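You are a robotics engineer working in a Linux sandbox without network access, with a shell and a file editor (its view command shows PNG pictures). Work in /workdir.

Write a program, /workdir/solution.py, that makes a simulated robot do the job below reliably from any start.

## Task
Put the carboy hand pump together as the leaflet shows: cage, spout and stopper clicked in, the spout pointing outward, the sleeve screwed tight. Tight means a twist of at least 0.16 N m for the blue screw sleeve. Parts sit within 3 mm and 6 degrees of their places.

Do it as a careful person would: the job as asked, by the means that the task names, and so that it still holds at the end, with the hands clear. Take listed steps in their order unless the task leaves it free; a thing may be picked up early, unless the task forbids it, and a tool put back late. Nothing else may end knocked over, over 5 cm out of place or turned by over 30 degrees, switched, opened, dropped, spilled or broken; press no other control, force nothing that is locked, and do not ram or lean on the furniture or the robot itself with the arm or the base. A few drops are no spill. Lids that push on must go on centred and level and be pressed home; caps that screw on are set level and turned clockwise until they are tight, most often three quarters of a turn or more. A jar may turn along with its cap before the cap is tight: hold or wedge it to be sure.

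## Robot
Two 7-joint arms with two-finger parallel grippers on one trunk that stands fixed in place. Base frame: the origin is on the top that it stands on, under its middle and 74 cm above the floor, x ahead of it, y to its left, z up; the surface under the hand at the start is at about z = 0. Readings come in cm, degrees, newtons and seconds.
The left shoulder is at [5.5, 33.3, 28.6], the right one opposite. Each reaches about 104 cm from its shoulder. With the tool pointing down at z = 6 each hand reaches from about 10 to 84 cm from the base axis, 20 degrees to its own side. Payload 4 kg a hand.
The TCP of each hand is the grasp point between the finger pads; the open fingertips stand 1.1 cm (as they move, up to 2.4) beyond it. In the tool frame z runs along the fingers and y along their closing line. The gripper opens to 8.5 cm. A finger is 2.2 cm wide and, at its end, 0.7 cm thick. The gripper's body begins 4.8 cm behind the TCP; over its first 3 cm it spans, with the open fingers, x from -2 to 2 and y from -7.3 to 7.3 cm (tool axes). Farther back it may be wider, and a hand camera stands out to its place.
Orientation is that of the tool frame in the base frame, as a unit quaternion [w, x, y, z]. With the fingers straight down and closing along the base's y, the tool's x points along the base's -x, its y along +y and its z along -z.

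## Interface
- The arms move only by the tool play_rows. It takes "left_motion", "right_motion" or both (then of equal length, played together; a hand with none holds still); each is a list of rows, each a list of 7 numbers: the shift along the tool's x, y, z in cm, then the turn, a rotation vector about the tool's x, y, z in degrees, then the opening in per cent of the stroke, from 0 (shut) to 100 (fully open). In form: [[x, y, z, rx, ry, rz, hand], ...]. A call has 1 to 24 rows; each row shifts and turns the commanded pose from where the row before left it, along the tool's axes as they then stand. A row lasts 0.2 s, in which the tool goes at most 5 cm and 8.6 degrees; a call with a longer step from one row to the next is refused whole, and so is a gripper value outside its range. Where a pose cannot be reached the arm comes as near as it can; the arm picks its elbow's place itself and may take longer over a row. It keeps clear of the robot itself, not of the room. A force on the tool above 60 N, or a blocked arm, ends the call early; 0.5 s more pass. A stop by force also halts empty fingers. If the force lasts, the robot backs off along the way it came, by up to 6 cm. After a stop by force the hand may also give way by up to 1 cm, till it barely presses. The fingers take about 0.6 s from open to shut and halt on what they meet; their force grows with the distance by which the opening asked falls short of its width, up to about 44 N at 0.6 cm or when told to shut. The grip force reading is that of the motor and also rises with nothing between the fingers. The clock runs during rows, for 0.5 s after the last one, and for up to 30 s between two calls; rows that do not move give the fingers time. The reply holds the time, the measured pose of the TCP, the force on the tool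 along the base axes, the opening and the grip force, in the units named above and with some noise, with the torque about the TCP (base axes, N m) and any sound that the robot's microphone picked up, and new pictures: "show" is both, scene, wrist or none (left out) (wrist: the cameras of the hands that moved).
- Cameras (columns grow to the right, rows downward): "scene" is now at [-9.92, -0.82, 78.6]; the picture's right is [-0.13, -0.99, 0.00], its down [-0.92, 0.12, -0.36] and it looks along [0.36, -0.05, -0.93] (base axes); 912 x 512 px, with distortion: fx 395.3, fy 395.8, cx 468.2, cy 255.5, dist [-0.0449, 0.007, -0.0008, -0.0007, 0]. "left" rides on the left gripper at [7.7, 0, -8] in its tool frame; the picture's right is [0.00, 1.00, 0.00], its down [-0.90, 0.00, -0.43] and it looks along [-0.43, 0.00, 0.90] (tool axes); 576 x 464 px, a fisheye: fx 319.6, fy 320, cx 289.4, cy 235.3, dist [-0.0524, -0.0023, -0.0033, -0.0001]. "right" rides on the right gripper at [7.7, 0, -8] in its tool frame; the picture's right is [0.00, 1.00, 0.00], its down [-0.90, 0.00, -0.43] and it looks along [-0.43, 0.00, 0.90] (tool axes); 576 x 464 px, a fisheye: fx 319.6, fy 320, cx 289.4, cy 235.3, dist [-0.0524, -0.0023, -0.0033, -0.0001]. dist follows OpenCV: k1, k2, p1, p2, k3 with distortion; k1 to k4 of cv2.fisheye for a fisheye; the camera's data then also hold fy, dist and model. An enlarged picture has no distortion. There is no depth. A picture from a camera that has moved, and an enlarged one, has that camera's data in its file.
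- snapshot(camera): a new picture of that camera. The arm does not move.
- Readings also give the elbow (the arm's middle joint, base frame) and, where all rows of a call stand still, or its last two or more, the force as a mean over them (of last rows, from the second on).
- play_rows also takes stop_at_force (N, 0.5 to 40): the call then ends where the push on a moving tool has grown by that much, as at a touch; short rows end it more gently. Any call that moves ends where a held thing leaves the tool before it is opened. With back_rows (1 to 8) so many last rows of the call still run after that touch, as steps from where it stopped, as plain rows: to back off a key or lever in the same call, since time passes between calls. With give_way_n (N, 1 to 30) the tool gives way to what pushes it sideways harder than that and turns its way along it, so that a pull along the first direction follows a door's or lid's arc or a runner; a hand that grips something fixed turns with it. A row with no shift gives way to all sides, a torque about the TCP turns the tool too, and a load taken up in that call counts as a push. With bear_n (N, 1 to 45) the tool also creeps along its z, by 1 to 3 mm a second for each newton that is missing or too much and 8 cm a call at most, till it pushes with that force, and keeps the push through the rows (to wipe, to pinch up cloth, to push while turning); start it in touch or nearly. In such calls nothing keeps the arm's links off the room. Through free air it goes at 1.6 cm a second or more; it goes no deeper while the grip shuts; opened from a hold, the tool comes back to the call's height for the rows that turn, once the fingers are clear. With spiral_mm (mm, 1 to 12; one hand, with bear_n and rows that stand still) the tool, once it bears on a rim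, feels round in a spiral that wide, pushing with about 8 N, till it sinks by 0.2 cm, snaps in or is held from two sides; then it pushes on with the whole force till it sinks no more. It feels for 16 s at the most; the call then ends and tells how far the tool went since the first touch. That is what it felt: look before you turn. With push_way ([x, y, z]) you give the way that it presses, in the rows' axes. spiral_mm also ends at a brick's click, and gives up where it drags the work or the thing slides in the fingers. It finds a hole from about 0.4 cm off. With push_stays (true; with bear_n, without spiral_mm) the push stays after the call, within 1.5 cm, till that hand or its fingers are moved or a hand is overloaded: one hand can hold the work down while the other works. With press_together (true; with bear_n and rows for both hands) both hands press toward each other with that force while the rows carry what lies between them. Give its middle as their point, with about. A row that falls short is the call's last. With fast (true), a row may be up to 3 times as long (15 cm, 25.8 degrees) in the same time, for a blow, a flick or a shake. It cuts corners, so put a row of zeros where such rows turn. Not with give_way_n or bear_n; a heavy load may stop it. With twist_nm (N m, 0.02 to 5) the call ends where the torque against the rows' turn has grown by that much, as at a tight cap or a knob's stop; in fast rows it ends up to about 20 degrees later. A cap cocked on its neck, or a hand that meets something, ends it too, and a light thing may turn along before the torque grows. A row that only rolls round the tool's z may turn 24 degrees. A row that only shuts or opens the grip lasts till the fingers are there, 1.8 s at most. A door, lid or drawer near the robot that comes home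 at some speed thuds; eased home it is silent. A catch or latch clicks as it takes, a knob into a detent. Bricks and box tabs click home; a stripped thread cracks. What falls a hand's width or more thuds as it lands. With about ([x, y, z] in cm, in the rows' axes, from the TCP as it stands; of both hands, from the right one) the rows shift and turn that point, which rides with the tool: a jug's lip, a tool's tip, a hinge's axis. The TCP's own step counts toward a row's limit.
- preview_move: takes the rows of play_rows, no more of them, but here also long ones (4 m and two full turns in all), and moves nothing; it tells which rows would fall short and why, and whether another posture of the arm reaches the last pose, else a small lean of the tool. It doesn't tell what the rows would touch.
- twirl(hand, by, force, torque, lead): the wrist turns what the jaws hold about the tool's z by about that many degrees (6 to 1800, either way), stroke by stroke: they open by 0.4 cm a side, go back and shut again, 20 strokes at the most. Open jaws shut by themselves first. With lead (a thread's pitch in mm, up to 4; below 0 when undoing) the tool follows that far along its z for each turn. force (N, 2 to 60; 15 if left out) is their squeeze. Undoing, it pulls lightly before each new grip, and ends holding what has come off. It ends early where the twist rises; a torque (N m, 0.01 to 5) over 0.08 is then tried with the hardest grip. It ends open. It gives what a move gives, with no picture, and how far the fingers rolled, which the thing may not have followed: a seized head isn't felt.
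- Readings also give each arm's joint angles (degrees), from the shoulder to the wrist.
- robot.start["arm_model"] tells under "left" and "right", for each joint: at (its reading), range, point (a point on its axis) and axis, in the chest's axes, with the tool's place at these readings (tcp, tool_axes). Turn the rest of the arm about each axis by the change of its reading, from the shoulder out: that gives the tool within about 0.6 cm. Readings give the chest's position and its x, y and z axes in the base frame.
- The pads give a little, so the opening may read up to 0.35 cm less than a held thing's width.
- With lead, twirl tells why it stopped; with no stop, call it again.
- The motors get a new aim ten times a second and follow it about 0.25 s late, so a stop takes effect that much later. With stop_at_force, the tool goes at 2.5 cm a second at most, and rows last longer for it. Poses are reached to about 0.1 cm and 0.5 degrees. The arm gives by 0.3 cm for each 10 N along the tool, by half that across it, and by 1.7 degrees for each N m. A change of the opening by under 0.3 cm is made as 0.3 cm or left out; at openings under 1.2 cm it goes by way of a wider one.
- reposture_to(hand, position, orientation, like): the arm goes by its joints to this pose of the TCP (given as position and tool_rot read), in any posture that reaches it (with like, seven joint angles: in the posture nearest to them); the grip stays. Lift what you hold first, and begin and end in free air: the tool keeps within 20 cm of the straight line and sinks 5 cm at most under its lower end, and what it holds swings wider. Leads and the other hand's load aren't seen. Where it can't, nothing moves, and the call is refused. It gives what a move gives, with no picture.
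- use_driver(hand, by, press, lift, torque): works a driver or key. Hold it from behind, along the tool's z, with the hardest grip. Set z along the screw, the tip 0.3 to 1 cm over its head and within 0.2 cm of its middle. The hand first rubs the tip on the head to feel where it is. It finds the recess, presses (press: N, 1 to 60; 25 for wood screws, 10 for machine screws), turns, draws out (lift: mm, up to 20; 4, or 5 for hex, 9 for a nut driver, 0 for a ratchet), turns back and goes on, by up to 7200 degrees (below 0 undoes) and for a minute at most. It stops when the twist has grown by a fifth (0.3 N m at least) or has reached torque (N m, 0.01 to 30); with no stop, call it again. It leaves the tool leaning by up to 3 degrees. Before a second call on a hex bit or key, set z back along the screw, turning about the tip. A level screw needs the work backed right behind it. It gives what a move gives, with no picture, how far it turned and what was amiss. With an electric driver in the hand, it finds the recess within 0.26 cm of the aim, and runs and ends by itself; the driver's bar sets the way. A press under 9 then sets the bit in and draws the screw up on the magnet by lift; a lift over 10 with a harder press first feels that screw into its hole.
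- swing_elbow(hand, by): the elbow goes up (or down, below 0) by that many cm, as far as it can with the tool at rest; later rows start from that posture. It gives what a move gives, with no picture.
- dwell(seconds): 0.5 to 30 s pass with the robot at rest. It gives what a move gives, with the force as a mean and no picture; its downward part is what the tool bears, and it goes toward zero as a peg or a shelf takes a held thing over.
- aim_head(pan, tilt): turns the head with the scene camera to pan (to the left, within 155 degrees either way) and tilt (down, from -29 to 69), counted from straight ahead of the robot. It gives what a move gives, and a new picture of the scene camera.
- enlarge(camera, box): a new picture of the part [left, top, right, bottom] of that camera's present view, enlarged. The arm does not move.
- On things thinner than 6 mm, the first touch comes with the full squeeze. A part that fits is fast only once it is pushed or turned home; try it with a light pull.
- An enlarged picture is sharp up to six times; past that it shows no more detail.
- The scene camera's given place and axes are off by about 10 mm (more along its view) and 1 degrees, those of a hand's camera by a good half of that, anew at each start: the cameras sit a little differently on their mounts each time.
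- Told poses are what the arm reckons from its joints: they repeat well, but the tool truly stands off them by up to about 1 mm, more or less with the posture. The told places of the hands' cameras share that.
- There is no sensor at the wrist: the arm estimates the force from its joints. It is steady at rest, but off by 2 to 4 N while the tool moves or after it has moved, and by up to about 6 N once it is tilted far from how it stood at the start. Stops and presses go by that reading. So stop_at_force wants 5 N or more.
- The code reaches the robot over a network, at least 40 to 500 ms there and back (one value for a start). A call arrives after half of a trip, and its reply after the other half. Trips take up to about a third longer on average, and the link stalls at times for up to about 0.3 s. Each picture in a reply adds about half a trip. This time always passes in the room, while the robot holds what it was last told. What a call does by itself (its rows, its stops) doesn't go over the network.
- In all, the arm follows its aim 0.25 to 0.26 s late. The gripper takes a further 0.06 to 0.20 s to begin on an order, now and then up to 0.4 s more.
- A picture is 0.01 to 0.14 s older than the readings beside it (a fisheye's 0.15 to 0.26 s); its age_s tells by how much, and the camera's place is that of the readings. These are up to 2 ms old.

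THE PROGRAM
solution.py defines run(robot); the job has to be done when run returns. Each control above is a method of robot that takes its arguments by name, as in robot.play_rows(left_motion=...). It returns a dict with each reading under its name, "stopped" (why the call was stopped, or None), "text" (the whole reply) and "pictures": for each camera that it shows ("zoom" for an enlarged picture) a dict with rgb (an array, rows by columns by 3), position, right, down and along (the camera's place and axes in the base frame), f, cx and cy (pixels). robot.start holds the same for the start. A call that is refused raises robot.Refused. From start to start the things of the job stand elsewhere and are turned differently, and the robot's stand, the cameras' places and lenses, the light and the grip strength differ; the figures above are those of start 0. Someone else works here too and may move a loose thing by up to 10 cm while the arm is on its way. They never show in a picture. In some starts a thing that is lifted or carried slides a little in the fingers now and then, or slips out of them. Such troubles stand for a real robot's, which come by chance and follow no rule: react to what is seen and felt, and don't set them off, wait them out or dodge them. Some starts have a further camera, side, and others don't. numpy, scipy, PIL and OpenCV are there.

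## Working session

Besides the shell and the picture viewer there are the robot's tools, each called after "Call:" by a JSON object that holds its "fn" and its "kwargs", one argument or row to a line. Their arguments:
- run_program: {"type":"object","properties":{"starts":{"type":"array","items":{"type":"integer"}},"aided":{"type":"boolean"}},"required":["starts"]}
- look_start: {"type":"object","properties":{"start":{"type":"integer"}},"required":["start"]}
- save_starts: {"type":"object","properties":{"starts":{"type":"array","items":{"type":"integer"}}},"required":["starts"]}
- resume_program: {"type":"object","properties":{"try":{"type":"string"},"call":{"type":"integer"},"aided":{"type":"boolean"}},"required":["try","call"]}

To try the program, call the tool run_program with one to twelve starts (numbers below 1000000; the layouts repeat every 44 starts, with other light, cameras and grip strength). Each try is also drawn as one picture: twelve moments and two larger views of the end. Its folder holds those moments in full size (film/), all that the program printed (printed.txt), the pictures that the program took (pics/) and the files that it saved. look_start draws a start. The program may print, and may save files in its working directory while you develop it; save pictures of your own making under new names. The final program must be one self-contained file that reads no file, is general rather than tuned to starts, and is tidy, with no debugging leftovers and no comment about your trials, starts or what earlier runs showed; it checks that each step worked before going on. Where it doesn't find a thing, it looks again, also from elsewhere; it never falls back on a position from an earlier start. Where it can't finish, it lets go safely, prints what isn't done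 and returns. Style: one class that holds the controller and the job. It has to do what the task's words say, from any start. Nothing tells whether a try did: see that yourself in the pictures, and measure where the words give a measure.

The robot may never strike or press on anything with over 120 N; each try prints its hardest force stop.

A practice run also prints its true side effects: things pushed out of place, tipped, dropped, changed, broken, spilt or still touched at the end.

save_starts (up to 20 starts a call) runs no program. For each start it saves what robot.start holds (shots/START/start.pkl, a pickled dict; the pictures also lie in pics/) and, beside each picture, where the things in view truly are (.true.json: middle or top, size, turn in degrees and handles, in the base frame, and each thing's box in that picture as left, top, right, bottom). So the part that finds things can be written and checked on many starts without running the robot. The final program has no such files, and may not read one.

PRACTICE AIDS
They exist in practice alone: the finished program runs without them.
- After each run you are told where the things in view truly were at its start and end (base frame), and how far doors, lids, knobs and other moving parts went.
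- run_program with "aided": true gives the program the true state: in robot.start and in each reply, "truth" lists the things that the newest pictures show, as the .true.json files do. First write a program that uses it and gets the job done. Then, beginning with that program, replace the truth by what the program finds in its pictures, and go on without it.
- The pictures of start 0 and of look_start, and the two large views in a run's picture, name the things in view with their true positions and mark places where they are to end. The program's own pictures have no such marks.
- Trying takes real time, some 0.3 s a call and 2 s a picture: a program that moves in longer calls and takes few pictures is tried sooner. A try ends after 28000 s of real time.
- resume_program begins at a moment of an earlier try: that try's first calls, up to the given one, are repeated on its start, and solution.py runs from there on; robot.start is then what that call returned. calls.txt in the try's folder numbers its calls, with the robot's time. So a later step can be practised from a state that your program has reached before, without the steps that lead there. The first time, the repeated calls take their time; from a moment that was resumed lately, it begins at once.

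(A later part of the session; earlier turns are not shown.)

View /workdir/runs/021_start6/film.png

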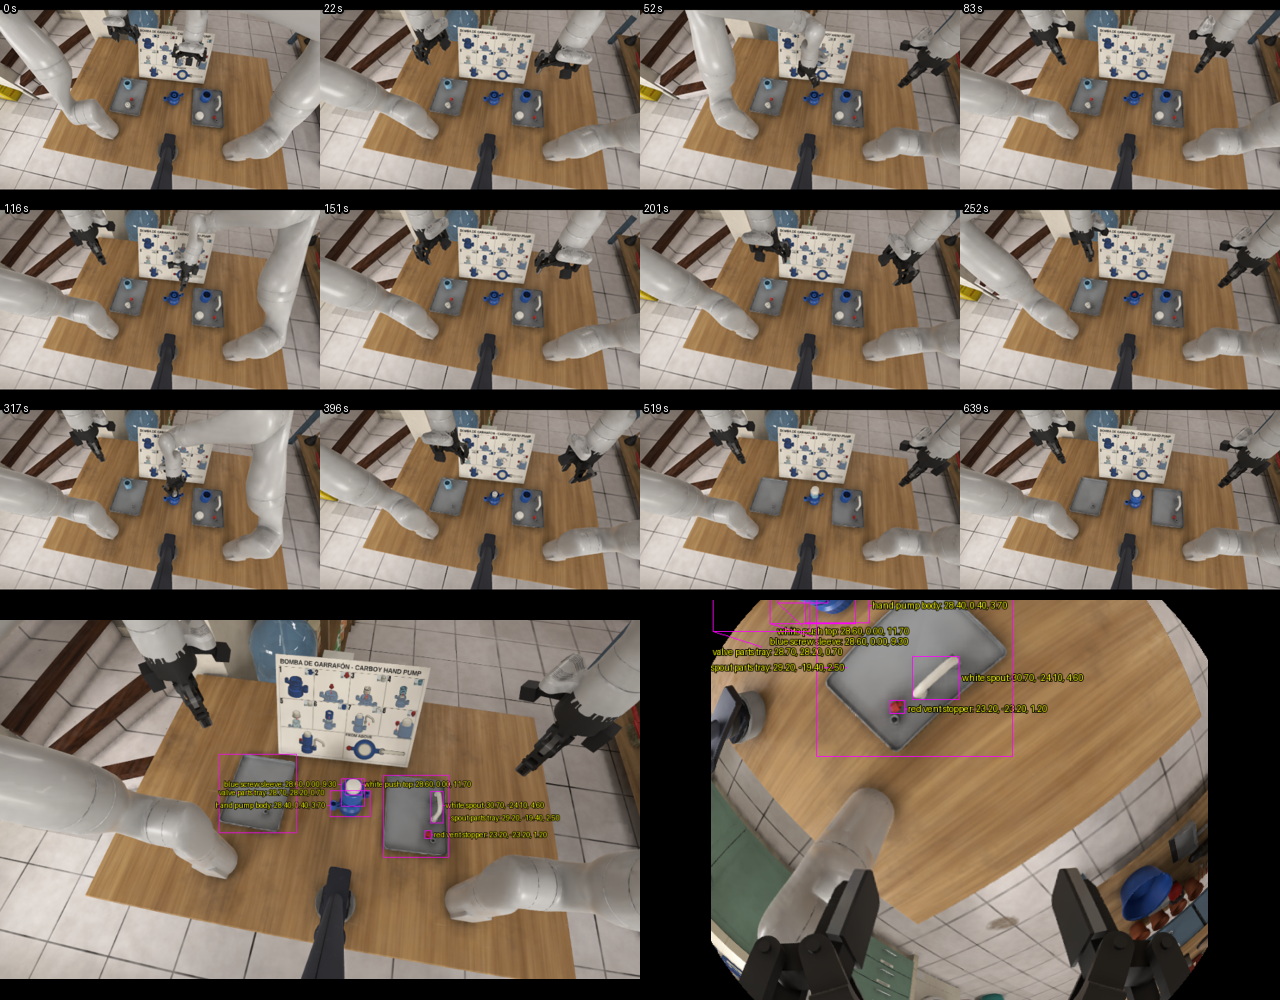

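```bash
cd /workdir && wc -l src/*.py && cat src/a_head.py src/b_parts.py
```

```text
   84 src/a_head.py
   56 src/b_parts.py
  312 src/c_geom.py
  152 src/d_arm.py
  483 src/e_class.py
  545 src/f_job.py
 1632 total
"""Puts the carboy hand pump together with two arms and their hand cameras.

Lengths are in cm, angles in degrees, forces in N. Poses are 4 x 4 matrices in the base frame.
A part's frame lies on its axis at its lower end; the body's x points to the spout's socket.
"""
from functools import cache
from itertools import product
from types import SimpleNamespace as Record

import cv2
import numpy as np
from scipy.optimize import least_squares
from scipy.spatial.distance import cdist
from scipy.spatial.transform import Rotation

norm, inverse = np.linalg.norm, np.linalg.inv


def spin(x=0., y=0., z=0.):
    """Pose that turns by this rotation vector."""
    pose = np.eye(4)
    pose[:3, :3] = Rotation.from_rotvec([x, y, z], degrees=True).as_matrix()
    return pose


def shift(x=0., y=0., z=0.):
    pose = np.eye(4)
    pose[:3, 3] = x, y, z
    return pose


def carry(pose, points):
    return np.asarray(points) @ pose[:3, :3].T + pose[:3, 3]


def nudge(pose, step):
    """The pose shifted by step[:3] and turned about its own origin by step[3:], in the outer axes."""
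    place = pose[:3, 3]
    return shift(*(place + step[:3])) @ spin(*step[3:]) @ shift(*-place) @ pose


def difference(pose, other):
    """The step that nudges pose onto other."""
    turn = Rotation.from_matrix(other[:3, :3] @ pose[:3, :3].T).as_rotvec(degrees=True)
    return np.r_[other[:3, 3] - pose[:3, 3], turn]


def tool(heading, pitch=0.):
    """Fingers down, the camera looking toward heading; a pitch swings the fingertips that way."""
    return spin(z=heading) @ spin(y=180 - pitch)


def yaw_of(pose):
    return np.degrees(np.arctan2(pose[1, 0], pose[0, 0]))


def lean_of(pose):
    return np.degrees(np.arccos(np.clip(pose[2, 2], -1, 1)))


def wrap(angle):
    return (angle + 180) % 360 - 180


def ramp(value, low, high):
    return np.clip((value - low) / (high - low), 0, 1)


def lathe(outline, bores=(), rims=None, pose=np.eye(4)):
    """A solid of revolution: outline is (radius, z) upward, bores are (radius, from z, to z), rims show as edges."""
    return Record(outline=np.array(outline, float), bores=bores, rims=outline if rims is None else rims, pose=pose)


def tube(radius, line):
    """A bent tube along a line of (x, z) points."""
    return [lathe([(radius, 0), (radius, np.hypot(x1 - x0, z1 - z0))], rims=(),
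                  pose=shift(x0, 0, z0) @ spin(y=np.degrees(np.arctan2(x1 - x0, z1 - z0))))
            for (x0, z0), (x1, z1) in zip(line, line[1:])]


def placed(pose, solids):
    return [Record(**{**vars(solid), 'pose': pose @ solid.pose}) for solid in solids]


SPOUT_SOCKET, VENT_SOCKET = 5.44, -4.87
SHAPES = {
    'body': [lathe([(3.42, 0), (3.42, 2.75), (2.68, 3.3), (2.68, 5.25), (3.02, 5.65), (3.02, 6.0), (2.62, 6.0),
                    (2.62, 7.3)], [(2.33, 6.0, 7.3)],
                   [(3.42, 0), (3.42, 2.75), (3.02, 5.65), (3.02, 6.0), (2.61, 7.3), (2.33, 7.22)]),
             lathe([(1.07, 6.0), (1.07, 6.8)], [(.4, 6.0, 6.8)], [(1.07, 6.8), (.4, 6.7)]),
             lathe([(1.05, 3.45), (1.05, 6.2)], [(.62, 4.4, 6.2)], [(1.05, 3.45), (1.04, 6.2), (.62, 6.1)],
                   shift(SPOUT_SOCKET)),
             lathe([(.8, 3.75), (.8, 5.6)], [(.4, 4.7, 5.6)], [(.8, 3.75), (.79, 5.6), (.4, 5.5)], shift(VENT_SOCKET)),
             *tube(.5, [(2.6, 4.7), (4.5, 4.7)]), *tube(.48, [(-2.6, 4.1), (-4.2, 4.1)])],
    'valve': [lathe([(.37, 0), (.37, .7), (.94, .7), (.94, 1.03), (.6, 1.03), (.6, 1.9), (.5, 2.0)])],
    'cage': [lathe([(1.5, 0), (1.5, 2.6)], [(1.08, 0, 2.3)], [(1.5, 0), (1.5, 2.5), (1.4, 2.6), (1.08, 0)])],
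    'bellows': [lathe([(2.27, 0), (2.27, 4.6)], [(1.66, 0, 4.6)], [(2.27, .04), (2.27, 4.48), (1.7, 0), (1.7, 4.6)])],
    'top': [lathe([(1.35, 0), (1.49, .2), (1.49, .8), (2.36, .8), (2.46, .9), (2.46, 1.18), (2.06, 1.18), (2.06, 3.25),
                   (1.8, 3.7)], rims=[(1.35, 0), (2.46, .92), (2.44, 1.18), (2.06, 1.18), (1.79, 3.7)])],
    'sleeve': [lathe([(3.0, 0), (3.0, 5.08), (2.8, 5.3)], [(2.7, 0, 4.9), (2.11, 4.9, 5.3)],
                     [(3.0, 0), (3.0, 5.08), (2.8, 5.3), (2.7, 0), (2.11, 5.3)])],
    'spout': [lathe([(.61, 0), (.61, 1.8), (.9, 1.8), (.9, 2.4), (.6, 2.4)]),
              *tube(.6, [(0, 2.4), (0, 5.9), (.2, 6.7), (.75, 7.28), (1.55, 7.5), (5.25, 7.14), (5.95, 6.85),
                         (6.38, 6.25), (6.68, 4.6)])],
    'stopper': [lathe([(.37, 0), (.37, .8), (.8, .8), (.8, 1.92), (.73, 2.0)], rims=[(.37, 0), (.8, .8), (.76, 1.97)])],
}
STOPPER_RING = shift(-6.06, 0, .1)
SPOUT_STAND = [lathe([(1, -.1), (1, 1.75)]), lathe([(.77, -.2), (.77, .8)], pose=STOPPER_RING),
               lathe([(.85, -.1), (.85, 4.5)], pose=shift(6.65))]


def part(colour, tilts, width=0., heights=(), seat=(0, 0), entry=0., slack=.3, clicks=False):
    """How a part looks and rests, where it is gripped, its seat (x, z) on the body and how far it goes in."""
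    return Record(colour=colour, rests=[spin(*tilt) if np.ndim(tilt) else spin(y=tilt) for tilt in tilts],
                  width=width, heights=heights, seat=shift(seat[0], 0, seat[1]), entry=entry, slack=slack, clicks=clicks)


PARTS = {
    'body': part('blue', [0]),
    'valve': part('red', [0, 180, 51, 109], 1.2, (1.15, 1.4), (0, 6.1), .7),
    'cage': part('white', [0, 180, 90], 3.0, (1.55, 1.8), (0, 6.0), 2.1, .4, True),
    'bellows': part('pale', [0, 90], 4.5, (2.3, 2.9), (0, 6.0), 2.6),
    'top': part('white', [0, 180, 100, 40], 4.1, (1.7, 2.2), (0, 9.82), .8),
    'sleeve': part('blue', [0, 180, 90], 6.0, (2.6, 3.2), (0, 6.97), 6.6),
    'spout': part('white', [0, (90, 0), (-90, 0)], 1.2, (4.4, 3.6, 2.8), (SPOUT_SOCKET, 4.4), 1.8, 1., True),
    'stopper': part('red', [0, 180, 90], 1.6, (1.05, 1.3), (VENT_SOCKET, 4.8), .8, .45, True),
}
ORDER = list(PARTS)[1:]
OTHER = {'left': 'right', 'right': 'left'}
STROKE = 8.5
TRAY_FLOOR = .4
TRAY = 12, 9
LEAFLET_SLOPE = .51
SLEEVE_HOME = 6.0
THREAD_PITCH = .3
TIGHTENING_STROKE = 32
TIGHT_PUSH = 4.5
PRESS_POINTS = {'cage': (0, 0, 2.6), 'spout': (1.2, 0, 8.1), 'stopper': (0, 0, 2)}
```

```bash
cd /workdir && cat src/c_geom.py src/d_arm.py
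```

```text
def fingertip(width):
    """How far the fingertips stand beyond the TCP at this opening."""
    return np.sqrt(5.715 ** 2 - (width / 2 - .6) ** 2) - 3.315


def gripper_boxes(width):
    """The gripper as boxes in the tool frame: low corners and high corners."""
    half, tip = width / 2, fingertip(width)
    finger = [(-1.1, half, tip - .6, 1.1, half + .75, tip), (-1.1, half, tip - 3.75, 1.1, half + 1.4, tip - .6),
              (-1.9, half + .3, tip - 6, 1.9, half + 3.2, tip - 3.5), (-1.9, 0, -9, 1.9, 6.6 + width / 10, -4.8)]
    boxes = finger + [(x0, -y1, z0, x1, -y0, z1) for x0, y0, z0, x1, y1, z1 in finger]
    boxes += [(-5.9, -4.4, -13, 4, 4.4, -8), (2, -2, -14, 10.6, 2, -7.5), (-4, -5, -18, 8.3, 5, -13)]
    boxes = np.array(boxes)
    return boxes[:, :3], boxes[:, 3:]


def circle(radius, z, count):
    """Points round the z axis, and the tangent at each."""
    angle = np.arange(count) * 2 * np.pi / count
    cos, sin = np.cos(angle), np.sin(angle)
    return np.c_[radius * cos, radius * sin, np.full(count, z)], np.c_[-sin, cos, np.zeros(count)]


def skin(solids, spacing=.5):
    """Points all over the outside of the solids."""
    points = []
    for solid in solids:
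        for low, high in zip(solid.outline, solid.outline[1:]):
            for radius, z in np.linspace(low, high, int(norm(high - low) / spacing) + 2):
                points.append(carry(solid.pose, circle(radius, z, 4 * int(radius * 1.6 / spacing + 1))[0]))
    return np.vstack(points)


def contours(solids, eye, spacing):
    """Points and tangents of the solids' rims and of their flanks' outlines as seen from eye."""
    found = []
    for solid in solids:
        x, y, z = carry(inverse(solid.pose), eye)
        lines = [circle(radius, height, int(2 * np.pi * radius / spacing) + 4) for radius, height in solid.rims]
        for (r0, z0), (r1, z1) in zip(solid.outline, solid.outline[1:]):
            cosine = (r0 + (z - z0) * (r1 - r0) / max(z1 - z0, 1e-6)) / max(np.hypot(x, y), 1e-6)
            if z1 - z0 < spacing or abs(cosine) >= 1:
                continue
            count = int((z1 - z0) / spacing)
            for angle in np.arctan2(y, x) + np.arccos(cosine) * np.array([-1, 1]):
                low = np.array([r0 * np.cos(angle), r0 * np.sin(angle), z0])
                span = np.array([r1 * np.cos(angle), r1 * np.sin(angle), z1]) - low
                lines.append((low + (np.arange(count)[:, None] + .5) / count * span,
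                              np.tile(span / norm(span), (count, 1))))
        found += [(carry(solid.pose, points), tangents @ solid.pose[:3, :3].T) for points, tangents in lines]
    return [np.vstack(column) for column in zip(*found)]


def behind_solids(points, eye, solids):
    """Which points the solids hide from eye."""
    hidden = np.zeros(len(points), bool)
    steps = np.r_[np.arange(.08, 1, .08), np.arange(1, 14, .2)][:, None, None]
    for solid in solids:
        local = inverse(solid.pose)
        start = carry(local, points)
        way = carry(local, eye) - start
        probe = start + steps * way / norm(way, axis=1, keepdims=True)
        radius, z = np.hypot(probe[..., 0], probe[..., 1]), probe[..., 2]
        radii, heights = solid.outline.T
        inside = (z > heights[0] + .01) & (z < heights[-1] - .01) & (radius < np.interp(z, heights, radii) - .02)
        for size, low, high in solid.bores:
            inside &= (radius > size + .02) | (z < low - .01) | (z > high + .01)
        hidden |= inside.any(0)
    return hidden


def behind_boxes(points, eye, low, high):
    """Which points the boxes hide from eye."""
    way = (eye - points)[:, None] + 1e-9
    first, second = (low - points[:, None]) / way, (high - points[:, None]) / way
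    enter, leave = np.minimum(first, second).max(2), np.maximum(first, second).min(2)
    return ((enter < leave) & (leave > 0) & (enter < 1)).any(1)


def project(view, points, eye=None):
    """Pixels at which the view shows the points."""
    x, y, z = np.moveaxis(carry(inverse(view.eye if eye is None else eye), points), -1, 0)
    if view.dist is None:
        scale = 1 / np.maximum(z, .1)
    else:
        off = np.hypot(x, y) + 1e-9
        angle = np.minimum(np.arctan2(off, z), 1.3)
        scale = angle * np.polyval([*view.dist[::-1], 1], angle ** 2) / off
    return np.stack([x * scale, y * scale], -1) * view.focal + view.centre


def on_level(view, pixel, height):
    """The point at this height that the view shows at the pixel."""
    x, y = (np.asarray(pixel) - view.centre) / view.focal
    z = 1.
    if view.dist is not None:
        bent = angle = np.hypot(x, y) + 1e-9
        for _ in range(6):
            angle = bent / np.polyval([*view.dist[::-1], 1], min(angle, 1.3) ** 2)
        z = bent / np.tan(angle)
    way = view.eye[:3, :3] @ [x, y, z]
    return view.eye[:3, 3] + way * (height - view.eye[2, 3]) / min(way[2], -1e-3)


def silhouette(view, solids, shrink):
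    """Mask of the solids in the view, shrunk by that factor: 1 on them, 0.5 in their bores' mouths."""
    mask = np.zeros((view.rgb.shape[0] // shrink, view.rgb.shape[1] // shrink), np.uint8)

    def fill(points, value):
        pixels = np.clip((project(view, points) + .5) / shrink - .5, -1e3, 1e3)
        cv2.fillConvexPoly(mask, cv2.convexHull(np.int32(pixels * 8)), value, shift=3)

    for solid in solids:
        rims = [circle(radius, z, 20)[0] for radius, z in solid.outline]
        for pair in zip(rims, rims[1:]):
            fill(carry(solid.pose, np.vstack(pair)), 2)
    for solid in solids:
        above = carry(inverse(solid.pose), view.eye[:3, 3])[2]
        for radius, low, high in solid.bores:
            if above > high == solid.outline[-1, 1] or above < low == solid.outline[0, 1]:
                fill(carry(solid.pose, circle(radius, high if above > high else low, 20)[0]), 1)
    return mask.astype(np.float32) / 2


def sample(image, pixels):
    """The image's values at these pixels; zero outside it."""
    flat = pixels.reshape(-1, 2).astype(np.float32)
    grid = np.pad(flat, ((0, -len(flat) % 1024), (0, 0))).reshape(-1, 1024, 2)
    values = cv2.remap(image, grid, None, cv2.INTER_LINEAR)
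    return values.reshape(-1, *image.shape[2:])[:len(flat)].reshape(*pixels.shape[:-1], *image.shape[2:])


def white_balance(rgb):
    """Gains that make the picture's greys neutral."""
    colours = cv2.GaussianBlur(rgb, (0, 0), 1.5)[::3, ::3].reshape(-1, 3).astype(float)
    colours = colours[(colours.min(1) > 45) & (colours.max(1) < 235)]
    tints, grey = np.log(colours / colours[:, 1:2]), np.zeros(3)
    for width in (.15, .12, .1, .08, .06, .05, .04, .04):
        weights = np.exp(-((tints - grey) ** 2).sum(1) / (2 * width ** 2)) + 1e-12
        grey = weights @ tints / weights.sum()
    return np.exp(-grey)


def colour_maps(view, shrink=1):
    """For each colour of the job, how surely each pixel has it. White comes in several degrees of brightness."""
    rgb = cv2.resize(view.rgb, None, fx=1 / shrink, fy=1 / shrink, interpolation=cv2.INTER_AREA)
    level = np.log(rgb + 8)
    red, blue, light = level[..., 0] - level[..., 1], level[..., 2] - level[..., 1], rgb.mean(2)
    neutral = ramp(abs(blue - red), .33, .2) * ramp(abs(red), .2, .13)
    return {'red': [ramp(red, .4, .6) * ramp(blue, -.4, -.25)],
            'blue': [ramp(blue, .2, .33) * ramp(red, .1, 0)],
            'pale': [ramp(red, -.1, -.17) * ramp(blue, .02, .07) * ramp(blue, .33, .24)],
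            'white': [neutral * ramp(light / limit, .95, 1.05) for limit in (85, 105, 124, 145, 168, 194, 222)],
            'neutral': neutral, 'light': light,
            'wood': ramp(blue, -.12, -.22) * ramp(red, .05, .12) * ramp(red, .55, .4)}


def in_sight(view, points):
    """Which points lie inside the picture and are not behind the hand's own fingers."""
    pixels = project(view, points)
    inside = ((pixels > 4) & (pixels < np.array(view.rgb.shape[1::-1]) - 5)).all(1)
    low, high = gripper_boxes(view.width)
    local = inverse(view.tcp)
    return inside & ~behind_boxes(carry(local, points), carry(local, view.eye[:3, 3]), low[:8] - .12, high[:8] + .12)


def fit_edges(view, solids, pose, slack, axes=np.eye(4), others=(), reach=.25):
    """Moves the solids from pose till their edges lie on the picture's.

    slack tells how far they may go along and about the given axes; others are solids that may hide them.
    """
    image = cv2.GaussianBlur(np.sqrt(view.rgb + 8), (0, 0), 1.1)
    eye, start, turn = view.eye[:3, 3], pose, np.kron(np.eye(2), axes[:3, :3])
    stiffness = turn @ np.diag(1 / np.square(slack)) @ turn.T
    pixel = norm(pose[:3, 3] - eye) / view.focal[0]
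    spacing = .06 * np.sqrt(sum(np.ptp(solid.outline[:, 1]) + solid.outline[:, 0].max() for solid in solids))
    for window in np.geomspace(reach, max(.025, 1.5 * pixel), 4):
        points, tangents = contours(solids, carry(inverse(pose), eye), spacing)
        seen = in_sight(view, carry(pose, points))
        seen[seen] = ~behind_solids(carry(pose, points[seen]), eye, placed(pose, solids) + list(others))
        points, tangents = points[seen], tangents[seen]
        if len(points) < 15:
            return Record(pose=pose, quality=0., score=0.)
        offsets = np.linspace(-2.5, 2.5, 2 * int(2.5 * window / pixel) + 3) * window / pixel
        middles = (offsets[1:] + offsets[:-1]) / 2
        for _ in range(5):
            world = carry(pose, points)
            pixels = project(view, world)
            along = project(view, carry(pose, points + .01 * tangents)) - pixels
            along /= norm(along, axis=1, keepdims=True) + 1e-9
            across = along[:, ::-1] * [1, -1]
            line = np.clip(pixels[:, None] + offsets[:, None] * across[:, None], 0, np.array(image.shape[1::-1]) - 1)
            slope = norm(np.diff(sample(image, line), axis=1), axis=2) / (offsets[1] - offsets[0])
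            power = np.maximum(slope - np.median(slope, axis=1, keepdims=True), 0) ** 2
            power *= np.exp(-.5 * (middles * pixel / window) ** 2)
            miss = power @ middles / (power.sum(1) + 1e-9)
            strength = power.max(1) / (power.max(1) + .06 ** 2)
            weight = strength / (1 + (miss * pixel / window) ** 2) * (40 / len(points)) / (window / pixel) ** 2
            rates = np.stack([((project(view, carry(nudge(pose, .01 * unit), points)) - pixels) * across).sum(1) / .01
                              for unit in np.eye(6)], 1)
            pose = nudge(pose, np.linalg.solve(rates.T * weight @ rates + stiffness,
                                               rates.T * weight @ miss + stiffness @ difference(pose, start)))
    hit = strength * ramp(abs(miss) * pixel / window, 1.2, .6)
    shape = silhouette(view, placed(pose, solids), 1)
    trust = np.where(sample(shape, pixels[:, None] + across[:, None] * [[-3], [3]]).min(1) < .25, 1, .2)
    return Record(pose=pose, quality=np.average(hit, weights=trust), score=(hit - .5 * trust).sum() * spacing,
                  view=view, points=points, pixels=pixels + miss[:, None] * across, across=across, hit=hit)


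def box_corners(low, high):
    return np.where(np.array(list(product((0, 1), repeat=3)))[:, None], high, low).transpose(1, 0, 2)


def finger_mask(view, shrink=1):
    """Where the view shows the hand's own fingers."""
    mask = np.zeros((view.rgb.shape[0] // shrink, view.rgb.shape[1] // shrink), np.uint8)
    low, high = gripper_boxes(view.width)
    for corners in box_corners(low[:8] - .15, high[:8] + .15):
        pixels = np.clip(project(view, carry(view.tcp, corners)) / shrink, -3e3, 3e3)
        cv2.fillConvexPoly(mask, cv2.convexHull(np.int32(pixels)), 1)
    return mask > 0


def match_colour(view, maps, solids, pose, reach):
    """Slides the solids over their level, by reach at most, till they cover a patch of one of the maps best.

    Gives the pose, the area covered in square cm less the misfit, and that as a share of the silhouette.
    """
    shrink = view.rgb.shape[0] // maps[0].shape[0]
    mask = silhouette(view, placed(pose, solids), shrink)
    middle = carry(pose, [0, 0, solids[0].outline[:, 1].mean()])
    cell = shrink * norm(middle - view.eye[:3, 3]) / view.focal[0]
    area = np.sum(mask == 1)
    if area < 10:
        return pose, -np.inf, 0.
    size = 2 * int(.4 / cell + 1) + 1
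    near = cv2.dilate(np.uint8(mask > 0), cv2.getStructuringElement(cv2.MORPH_ELLIPSE, (size, size)))
    left, top, wide, high = cv2.boundingRect(near)
    template = np.float32(2 * (mask == 1) - 1.5 * (near > mask * 2))[top:top + high, left:left + wide]
    pad = int(min(reach / cell + 1, mask.shape[0] * .7))
    scores = np.max([cv2.matchTemplate(np.pad(image, pad)[top:top + high + 2 * pad, left:left + wide + 2 * pad],
                                       template, cv2.TM_CCORR) for image in maps], 0) - area
    best = np.array(np.unravel_index(scores.argmax(), scores.shape))
    moved = on_level(view, project(view, middle) + (best[::-1] - pad) * shrink, middle[2]) - middle
    return shift(*moved) @ pose, scores.max() * cell ** 2, scores.max() / area


def colour_share(view, name, pose, others):
    """How much of what the view should show of a part in this pose has the part's colour."""
    points = carry(pose, SKINS[name])
    points = points[in_sight(view, points)]
    points = points[~behind_solids(points, view.eye[:3, 3], placed(pose, SHAPES[name]) + others)]
    image = colour_maps(view)[PARTS[name].colour][0]
    return sample(np.float32(image), project(view, points)).mean() if len(points) else 0.


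def resting_poses(name):
    """The ways in which a part may stand or lie on a level at z = 0, its middle over the origin."""
    points = skin(SHAPES[name], .3)
    poses = []
    for rest in PARTS[name].rests:
        turned = carry(rest, points)
        in_stand = .1 if name == 'spout' and rest[2, 2] > .99 else 0
        base = shift(*-(turned.min(0) + turned.max(0))[:2] / 2, in_stand - turned[:, 2].min()) @ rest
        same_all_round = name not in ('body', 'spout') and abs(rest[2, 2]) > .99
        poses += [spin(z=yaw) @ base for yaw in range(0, 1 if same_all_round else 360, 15)]
    return poses


TABLE = np.stack([*np.meshgrid(np.arange(0, 100, .5), np.arange(-70, 70, .5), indexing='ij'), np.zeros((200, 280))], -1)


def from_above(views, images, height):
    """The images, one for each view, laid onto the level at this height and averaged."""
    total, weight = 0, 1e-3
    for view, image in zip(views, images):
        pixels = project(view, TABLE + [0, 0, height])
        total, weight = total + sample(image * view.valid, pixels), weight + sample(view.valid, pixels)
    return np.float32(total / weight)


def match_outline(layers, yaws):
    """The pose on the table at which each layer's points cover its map best, and the mean evidence there."""
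    best = -np.inf, None
    for yaw in yaws:
        scores = 0
        for evidence, points in layers:
            kernel = np.zeros((121, 121), np.float32)
            np.add.at(kernel, tuple(np.int32(np.round(2 * carry(spin(z=yaw), points)[:, :2]) + 60).T), 1)
            scores = scores + cv2.filter2D(evidence, -1, kernel / len(points) / len(layers), borderType=0)
        if scores.max() > best[0]:
            best = scores.max(), shift(*TABLE.reshape(-1, 3)[scores.argmax()]) @ spin(z=yaw)
    return best[::-1]


def grid(xs, ys, zs=0):
    return np.stack(np.meshgrid(xs, ys, zs), -1).reshape(-1, 3)


def frame_points(half_x, half_y, z=0, spacing=.5):
    """Points round a rectangle with cut corners."""
    return np.r_[grid([-half_x, half_x], np.arange(-half_y + .8, half_y - .7, spacing), z),
                 grid(np.arange(-half_x + .8, half_x - .7, spacing), [-half_y, half_y], z)]


def spheres(points, radius):
    return np.c_[points, np.full(len(points), radius)]


SKINS = {name: skin(solids) for name, solids in SHAPES.items()}


def unfold_arm(model, chest):
    """The arm's joints as they stand with all readings at zero, in the base frame."""
    points, axes = np.array(model['point']), np.array(model['axis'])
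    tcp = shift(*model['tcp'])
    tcp[:3, :3] = Rotation.from_matrix(np.transpose(model['tool_axes'])).as_matrix()
    for index, angle in enumerate(model['at']):
        back = shift(*points[index]) @ spin(*-angle * axes[index]) @ shift(*-points[index])
        points[index:], axes[index:], tcp = carry(back, points[index:]), axes[index:] @ back[:3, :3].T, back @ tcp
    points, tcp = points + chest, shift(*chest) @ tcp
    return Record(points=points, axes=axes, tcp=tcp, signs=np.sign(axes.sum(1)), limits=np.array(model['range']),
                  shoulder=np.r_[points[0, :2], points[1, 2]], lengths=np.diff([*points[[1, 3, 5], 2], tcp[2, 3]]))


def forward(arm, joints):
    """The TCP's pose and the elbow's place at these joint angles."""
    pose = np.eye(4)
    for index, (point, axis, angle) in enumerate(zip(arm.points, arm.axes, joints)):
        if index == 3:
            elbow = carry(pose, point)
        pose = pose @ shift(*point) @ spin(*angle * axis) @ shift(*-point)
    return pose @ arm.tcp, elbow


def zyz(matrix, sign):
    """Angles about z, y and z that give these rotations, the middle one with this sign."""
    return np.degrees(np.stack([np.arctan2(sign * matrix[..., 1, 2], sign * matrix[..., 0, 2]),
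                                sign * np.arccos(np.clip(matrix[..., 2, 2], -1, 1)),
                                np.arctan2(sign * matrix[..., 2, 1], -sign * matrix[..., 2, 0])], -1))


def postures(arm, poses):
    """Joint angles for each pose, with the elbow swung and the wrist flipped in several ways, and their strain.

    The strain is infinite where the pose is out of reach.
    """
    poses = np.array(poses)[:, None]
    upper, fore, hand = arm.lengths
    swing = np.radians(np.arange(-45, 46, 15))[:, None]
    span = poses[..., :3, 3] - hand * poses[..., :3, 2] - arm.shoulder
    length = norm(span, axis=-1, keepdims=True)
    ahead = span / length
    up = [0, 0, 1] - ahead[..., 2:] * ahead
    up /= norm(up, axis=-1, keepdims=True) + 1e-9
    rise = np.arccos(np.clip((upper ** 2 + length ** 2 - fore ** 2) / (2 * upper * length), -1, .999))
    first = np.cos(rise) * ahead + np.sin(rise) * (np.cos(swing) * up + np.sin(swing) * np.cross(ahead, up))
    second = span - upper * first
    second /= norm(second, axis=-1, keepdims=True)
    hinge = np.cross(first, second)
    hinge /= norm(hinge, axis=-1, keepdims=True)
    shoulder = zyz(np.stack([np.cross(hinge, first), hinge, first], -1), np.sign(np.cross(first, hinge)[..., 2]))
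    bend = np.degrees(np.arccos(np.clip((first * second).sum(-1, keepdims=True), -1, 1)))
    wrist = np.stack([np.cross(hinge, second), hinge, second], -2) @ poses[..., :3, :3] @ arm.tcp[:3, :3].T
    joints = np.hstack([np.concatenate([shoulder, bend, zyz(wrist, sign)], -1) for sign in (1, -1)]) * arm.signs
    room = np.minimum(joints - arm.limits[:, 0], arm.limits[:, 1] - joints) / [1, 1, 1, .4, 1.5, 1.5, 1.5]
    strain = (ramp(room, 25, 5) ** 2).sum(-1) + np.tile(swing[:, 0], 2) ** 2 * 2 + (joints[..., 4] / 250) ** 2
    strain += ramp(abs(joints[..., 5]), 22, 4) + ramp(joints[..., 3], 55, 25)
    return joints, np.where((room.min(-1) > 6) & (joints[..., 3] > 25), strain, np.inf)


def limb(start, end, radius):
    return spheres(np.linspace(start, end, int(norm(end - start) / 3) + 2), radius)


def arm_spheres(arm, tcp, elbow):
    """The arm from the upper arm to the gripper's back, as spheres."""
    wrist, flange = carry(tcp, [(0, 0, -arm.lengths[2]), (0, 0, -20)])
    return np.r_[limb(arm.shoulder + .4 * (elbow - arm.shoulder), elbow, 5.5), limb(elbow, wrist, 5),
                 limb(wrist, flange, 4.7)]


def gripper_spheres(tcp, width):
    """The gripper's outside, as small spheres."""
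    points = []
    for low, high in zip(*gripper_boxes(width)):
        block = grid(*(np.linspace(a, b, int((b - a) / 1.6) + 2) for a, b in zip(low, high)))
        points.append(block[((block == low) | (block == high)).any(1)])
    return spheres(carry(tcp, np.vstack(points)), .7)


def sphere_gap(some, others):
    """The narrowest gap between two sets of spheres."""
    return (cdist(some[:, :3], others[:, :3]) - some[:, 3:] - others[:, 3]).min(initial=np.inf)


def gripper_gap(tcp, width, obstacles, floor):
    """How much room the gripper has; its parts farther from the fingertips ask for more."""
    low, high = gripper_boxes(width)
    wanted = np.array([0, .05, .15, .3] * 2 + [.7] * 3)
    local = carry(inverse(tcp), obstacles[:, :3])
    near = (abs(local - [2, 0, -8]) - obstacles[:, 3:] < [12, 11, 14]).all(1)
    beyond = np.maximum(low - local[near, None], local[near, None] - high)
    gaps = norm(np.maximum(beyond, 0), axis=2) + np.minimum(beyond.max(2), 0) - obstacles[near, 3:] - wanted
    heights = carry(tcp, box_corners(low, high))[..., 2].min(1) - floor - wanted
    return min(gaps.min(initial=3.), heights.min())


def raised(pose, height):
    return shift(z=height) @ pose


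def twins(name, pose):
    """The poses in which the part looks and fits as in this one."""
    return [pose @ spin(z=angle) for angle in range(0, 1 if name == 'spout' else 360, 15)]


def grip_at(pose, width, drawback=0., roll=0):
    """A tool pose in a part's frame, the width between the fingers there, and how far it must be able to roll on."""
    return Record(pose=pose, width=width, drawback=drawback, roll=roll)


@cache
def grips(name, fitting=True):
    """The grips for seating a part, or else all those for moving it about."""
    spec, found = PARTS[name], []
    surface = spheres(skin(SHAPES[name], .25), 0)
    tip, middle = fingertip(spec.width), max(spec.heights) + .2
    for side in (0, 180, 90, 270) if name == 'spout' else (0,):
        for pitch, height, offset in product(range(-60, 61, 15), spec.heights, (.5, .1, -.3)):
            if pitch or offset == .5:
                pose = shift(z=height) @ tool(side, pitch) @ shift(-offset * np.sign(pitch), 0, -tip)
                drawback = abs(pitch) / 30 + abs(height - spec.heights[0]) / 2 + .5 - offset + min(side, 1) * 1.5
                found.append(grip_at(pose, spec.width, drawback))
        for pitch, depth, offset in product(range(-180, 180, 15), () if fitting else (.9, .5), (0, -.7, .7)):
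            if offset == 0 or abs(pitch) == 90:
                pose = shift(z=middle) @ tool(side, pitch) @ shift(offset, 0, depth - tip)
                found.append(grip_at(pose, spec.width, 1.9 - depth + abs(offset)))
    for side, offset in product((90, -90), (0, -.6, .6)) if name == 'stopper' and not fitting else ():
        found.append(grip_at(shift(z=1) @ spin(x=side) @ tool(0) @ shift(offset, 0, .55 - tip), 2., 3 + abs(offset)))
    return [grip for grip in found if all(
        gripper_gap(raised(grip.pose, -lift * grip.pose[2, 2]), grip.width + .2, surface, -np.inf) > -.03
        for lift in (0, 1.5, 3))]


def presses(name):
    """Poses of the shut fingers just above the point at which a part is pressed home."""
    return [grip_at(shift(*PRESS_POINTS[name]) @ shift(z=.4 + abs(pitch) / 50) @ tool(heading, pitch)
                    @ shift(z=-fingertip(0)), 0., abs(pitch) / 20)
            for pitch in (0, 20, -20) for heading in range(0, 360 if name == 'spout' else 1, 30)]


def steadying(name):
    """Tool poses in the body's frame that steady the pump while this part goes on, and the width they pinch."""
    if name == 'stopper':
        return [shift(SPOUT_SOCKET, 0, height) @ tool(heading, pitch) @ shift(z=-fingertip(1.2))
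                for height in (7.8, 8.8) for heading, pitch in ((180, 15), (180, 30), (0, -15), (0, -30))], 1.2
    return [shift(VENT_SOCKET, 0, 4.7) @ tool(heading, pitch) @ shift(z=.8 - fingertip(1.6))
            for heading in (0, -15, 15) for pitch in (45, 37, 52)], 1.6


SLEEVE_GRIP = grip_at(shift(z=2.8) @ tool(0) @ shift(z=-fingertip(6)), 6.7, roll=TIGHTENING_STROKE)
```

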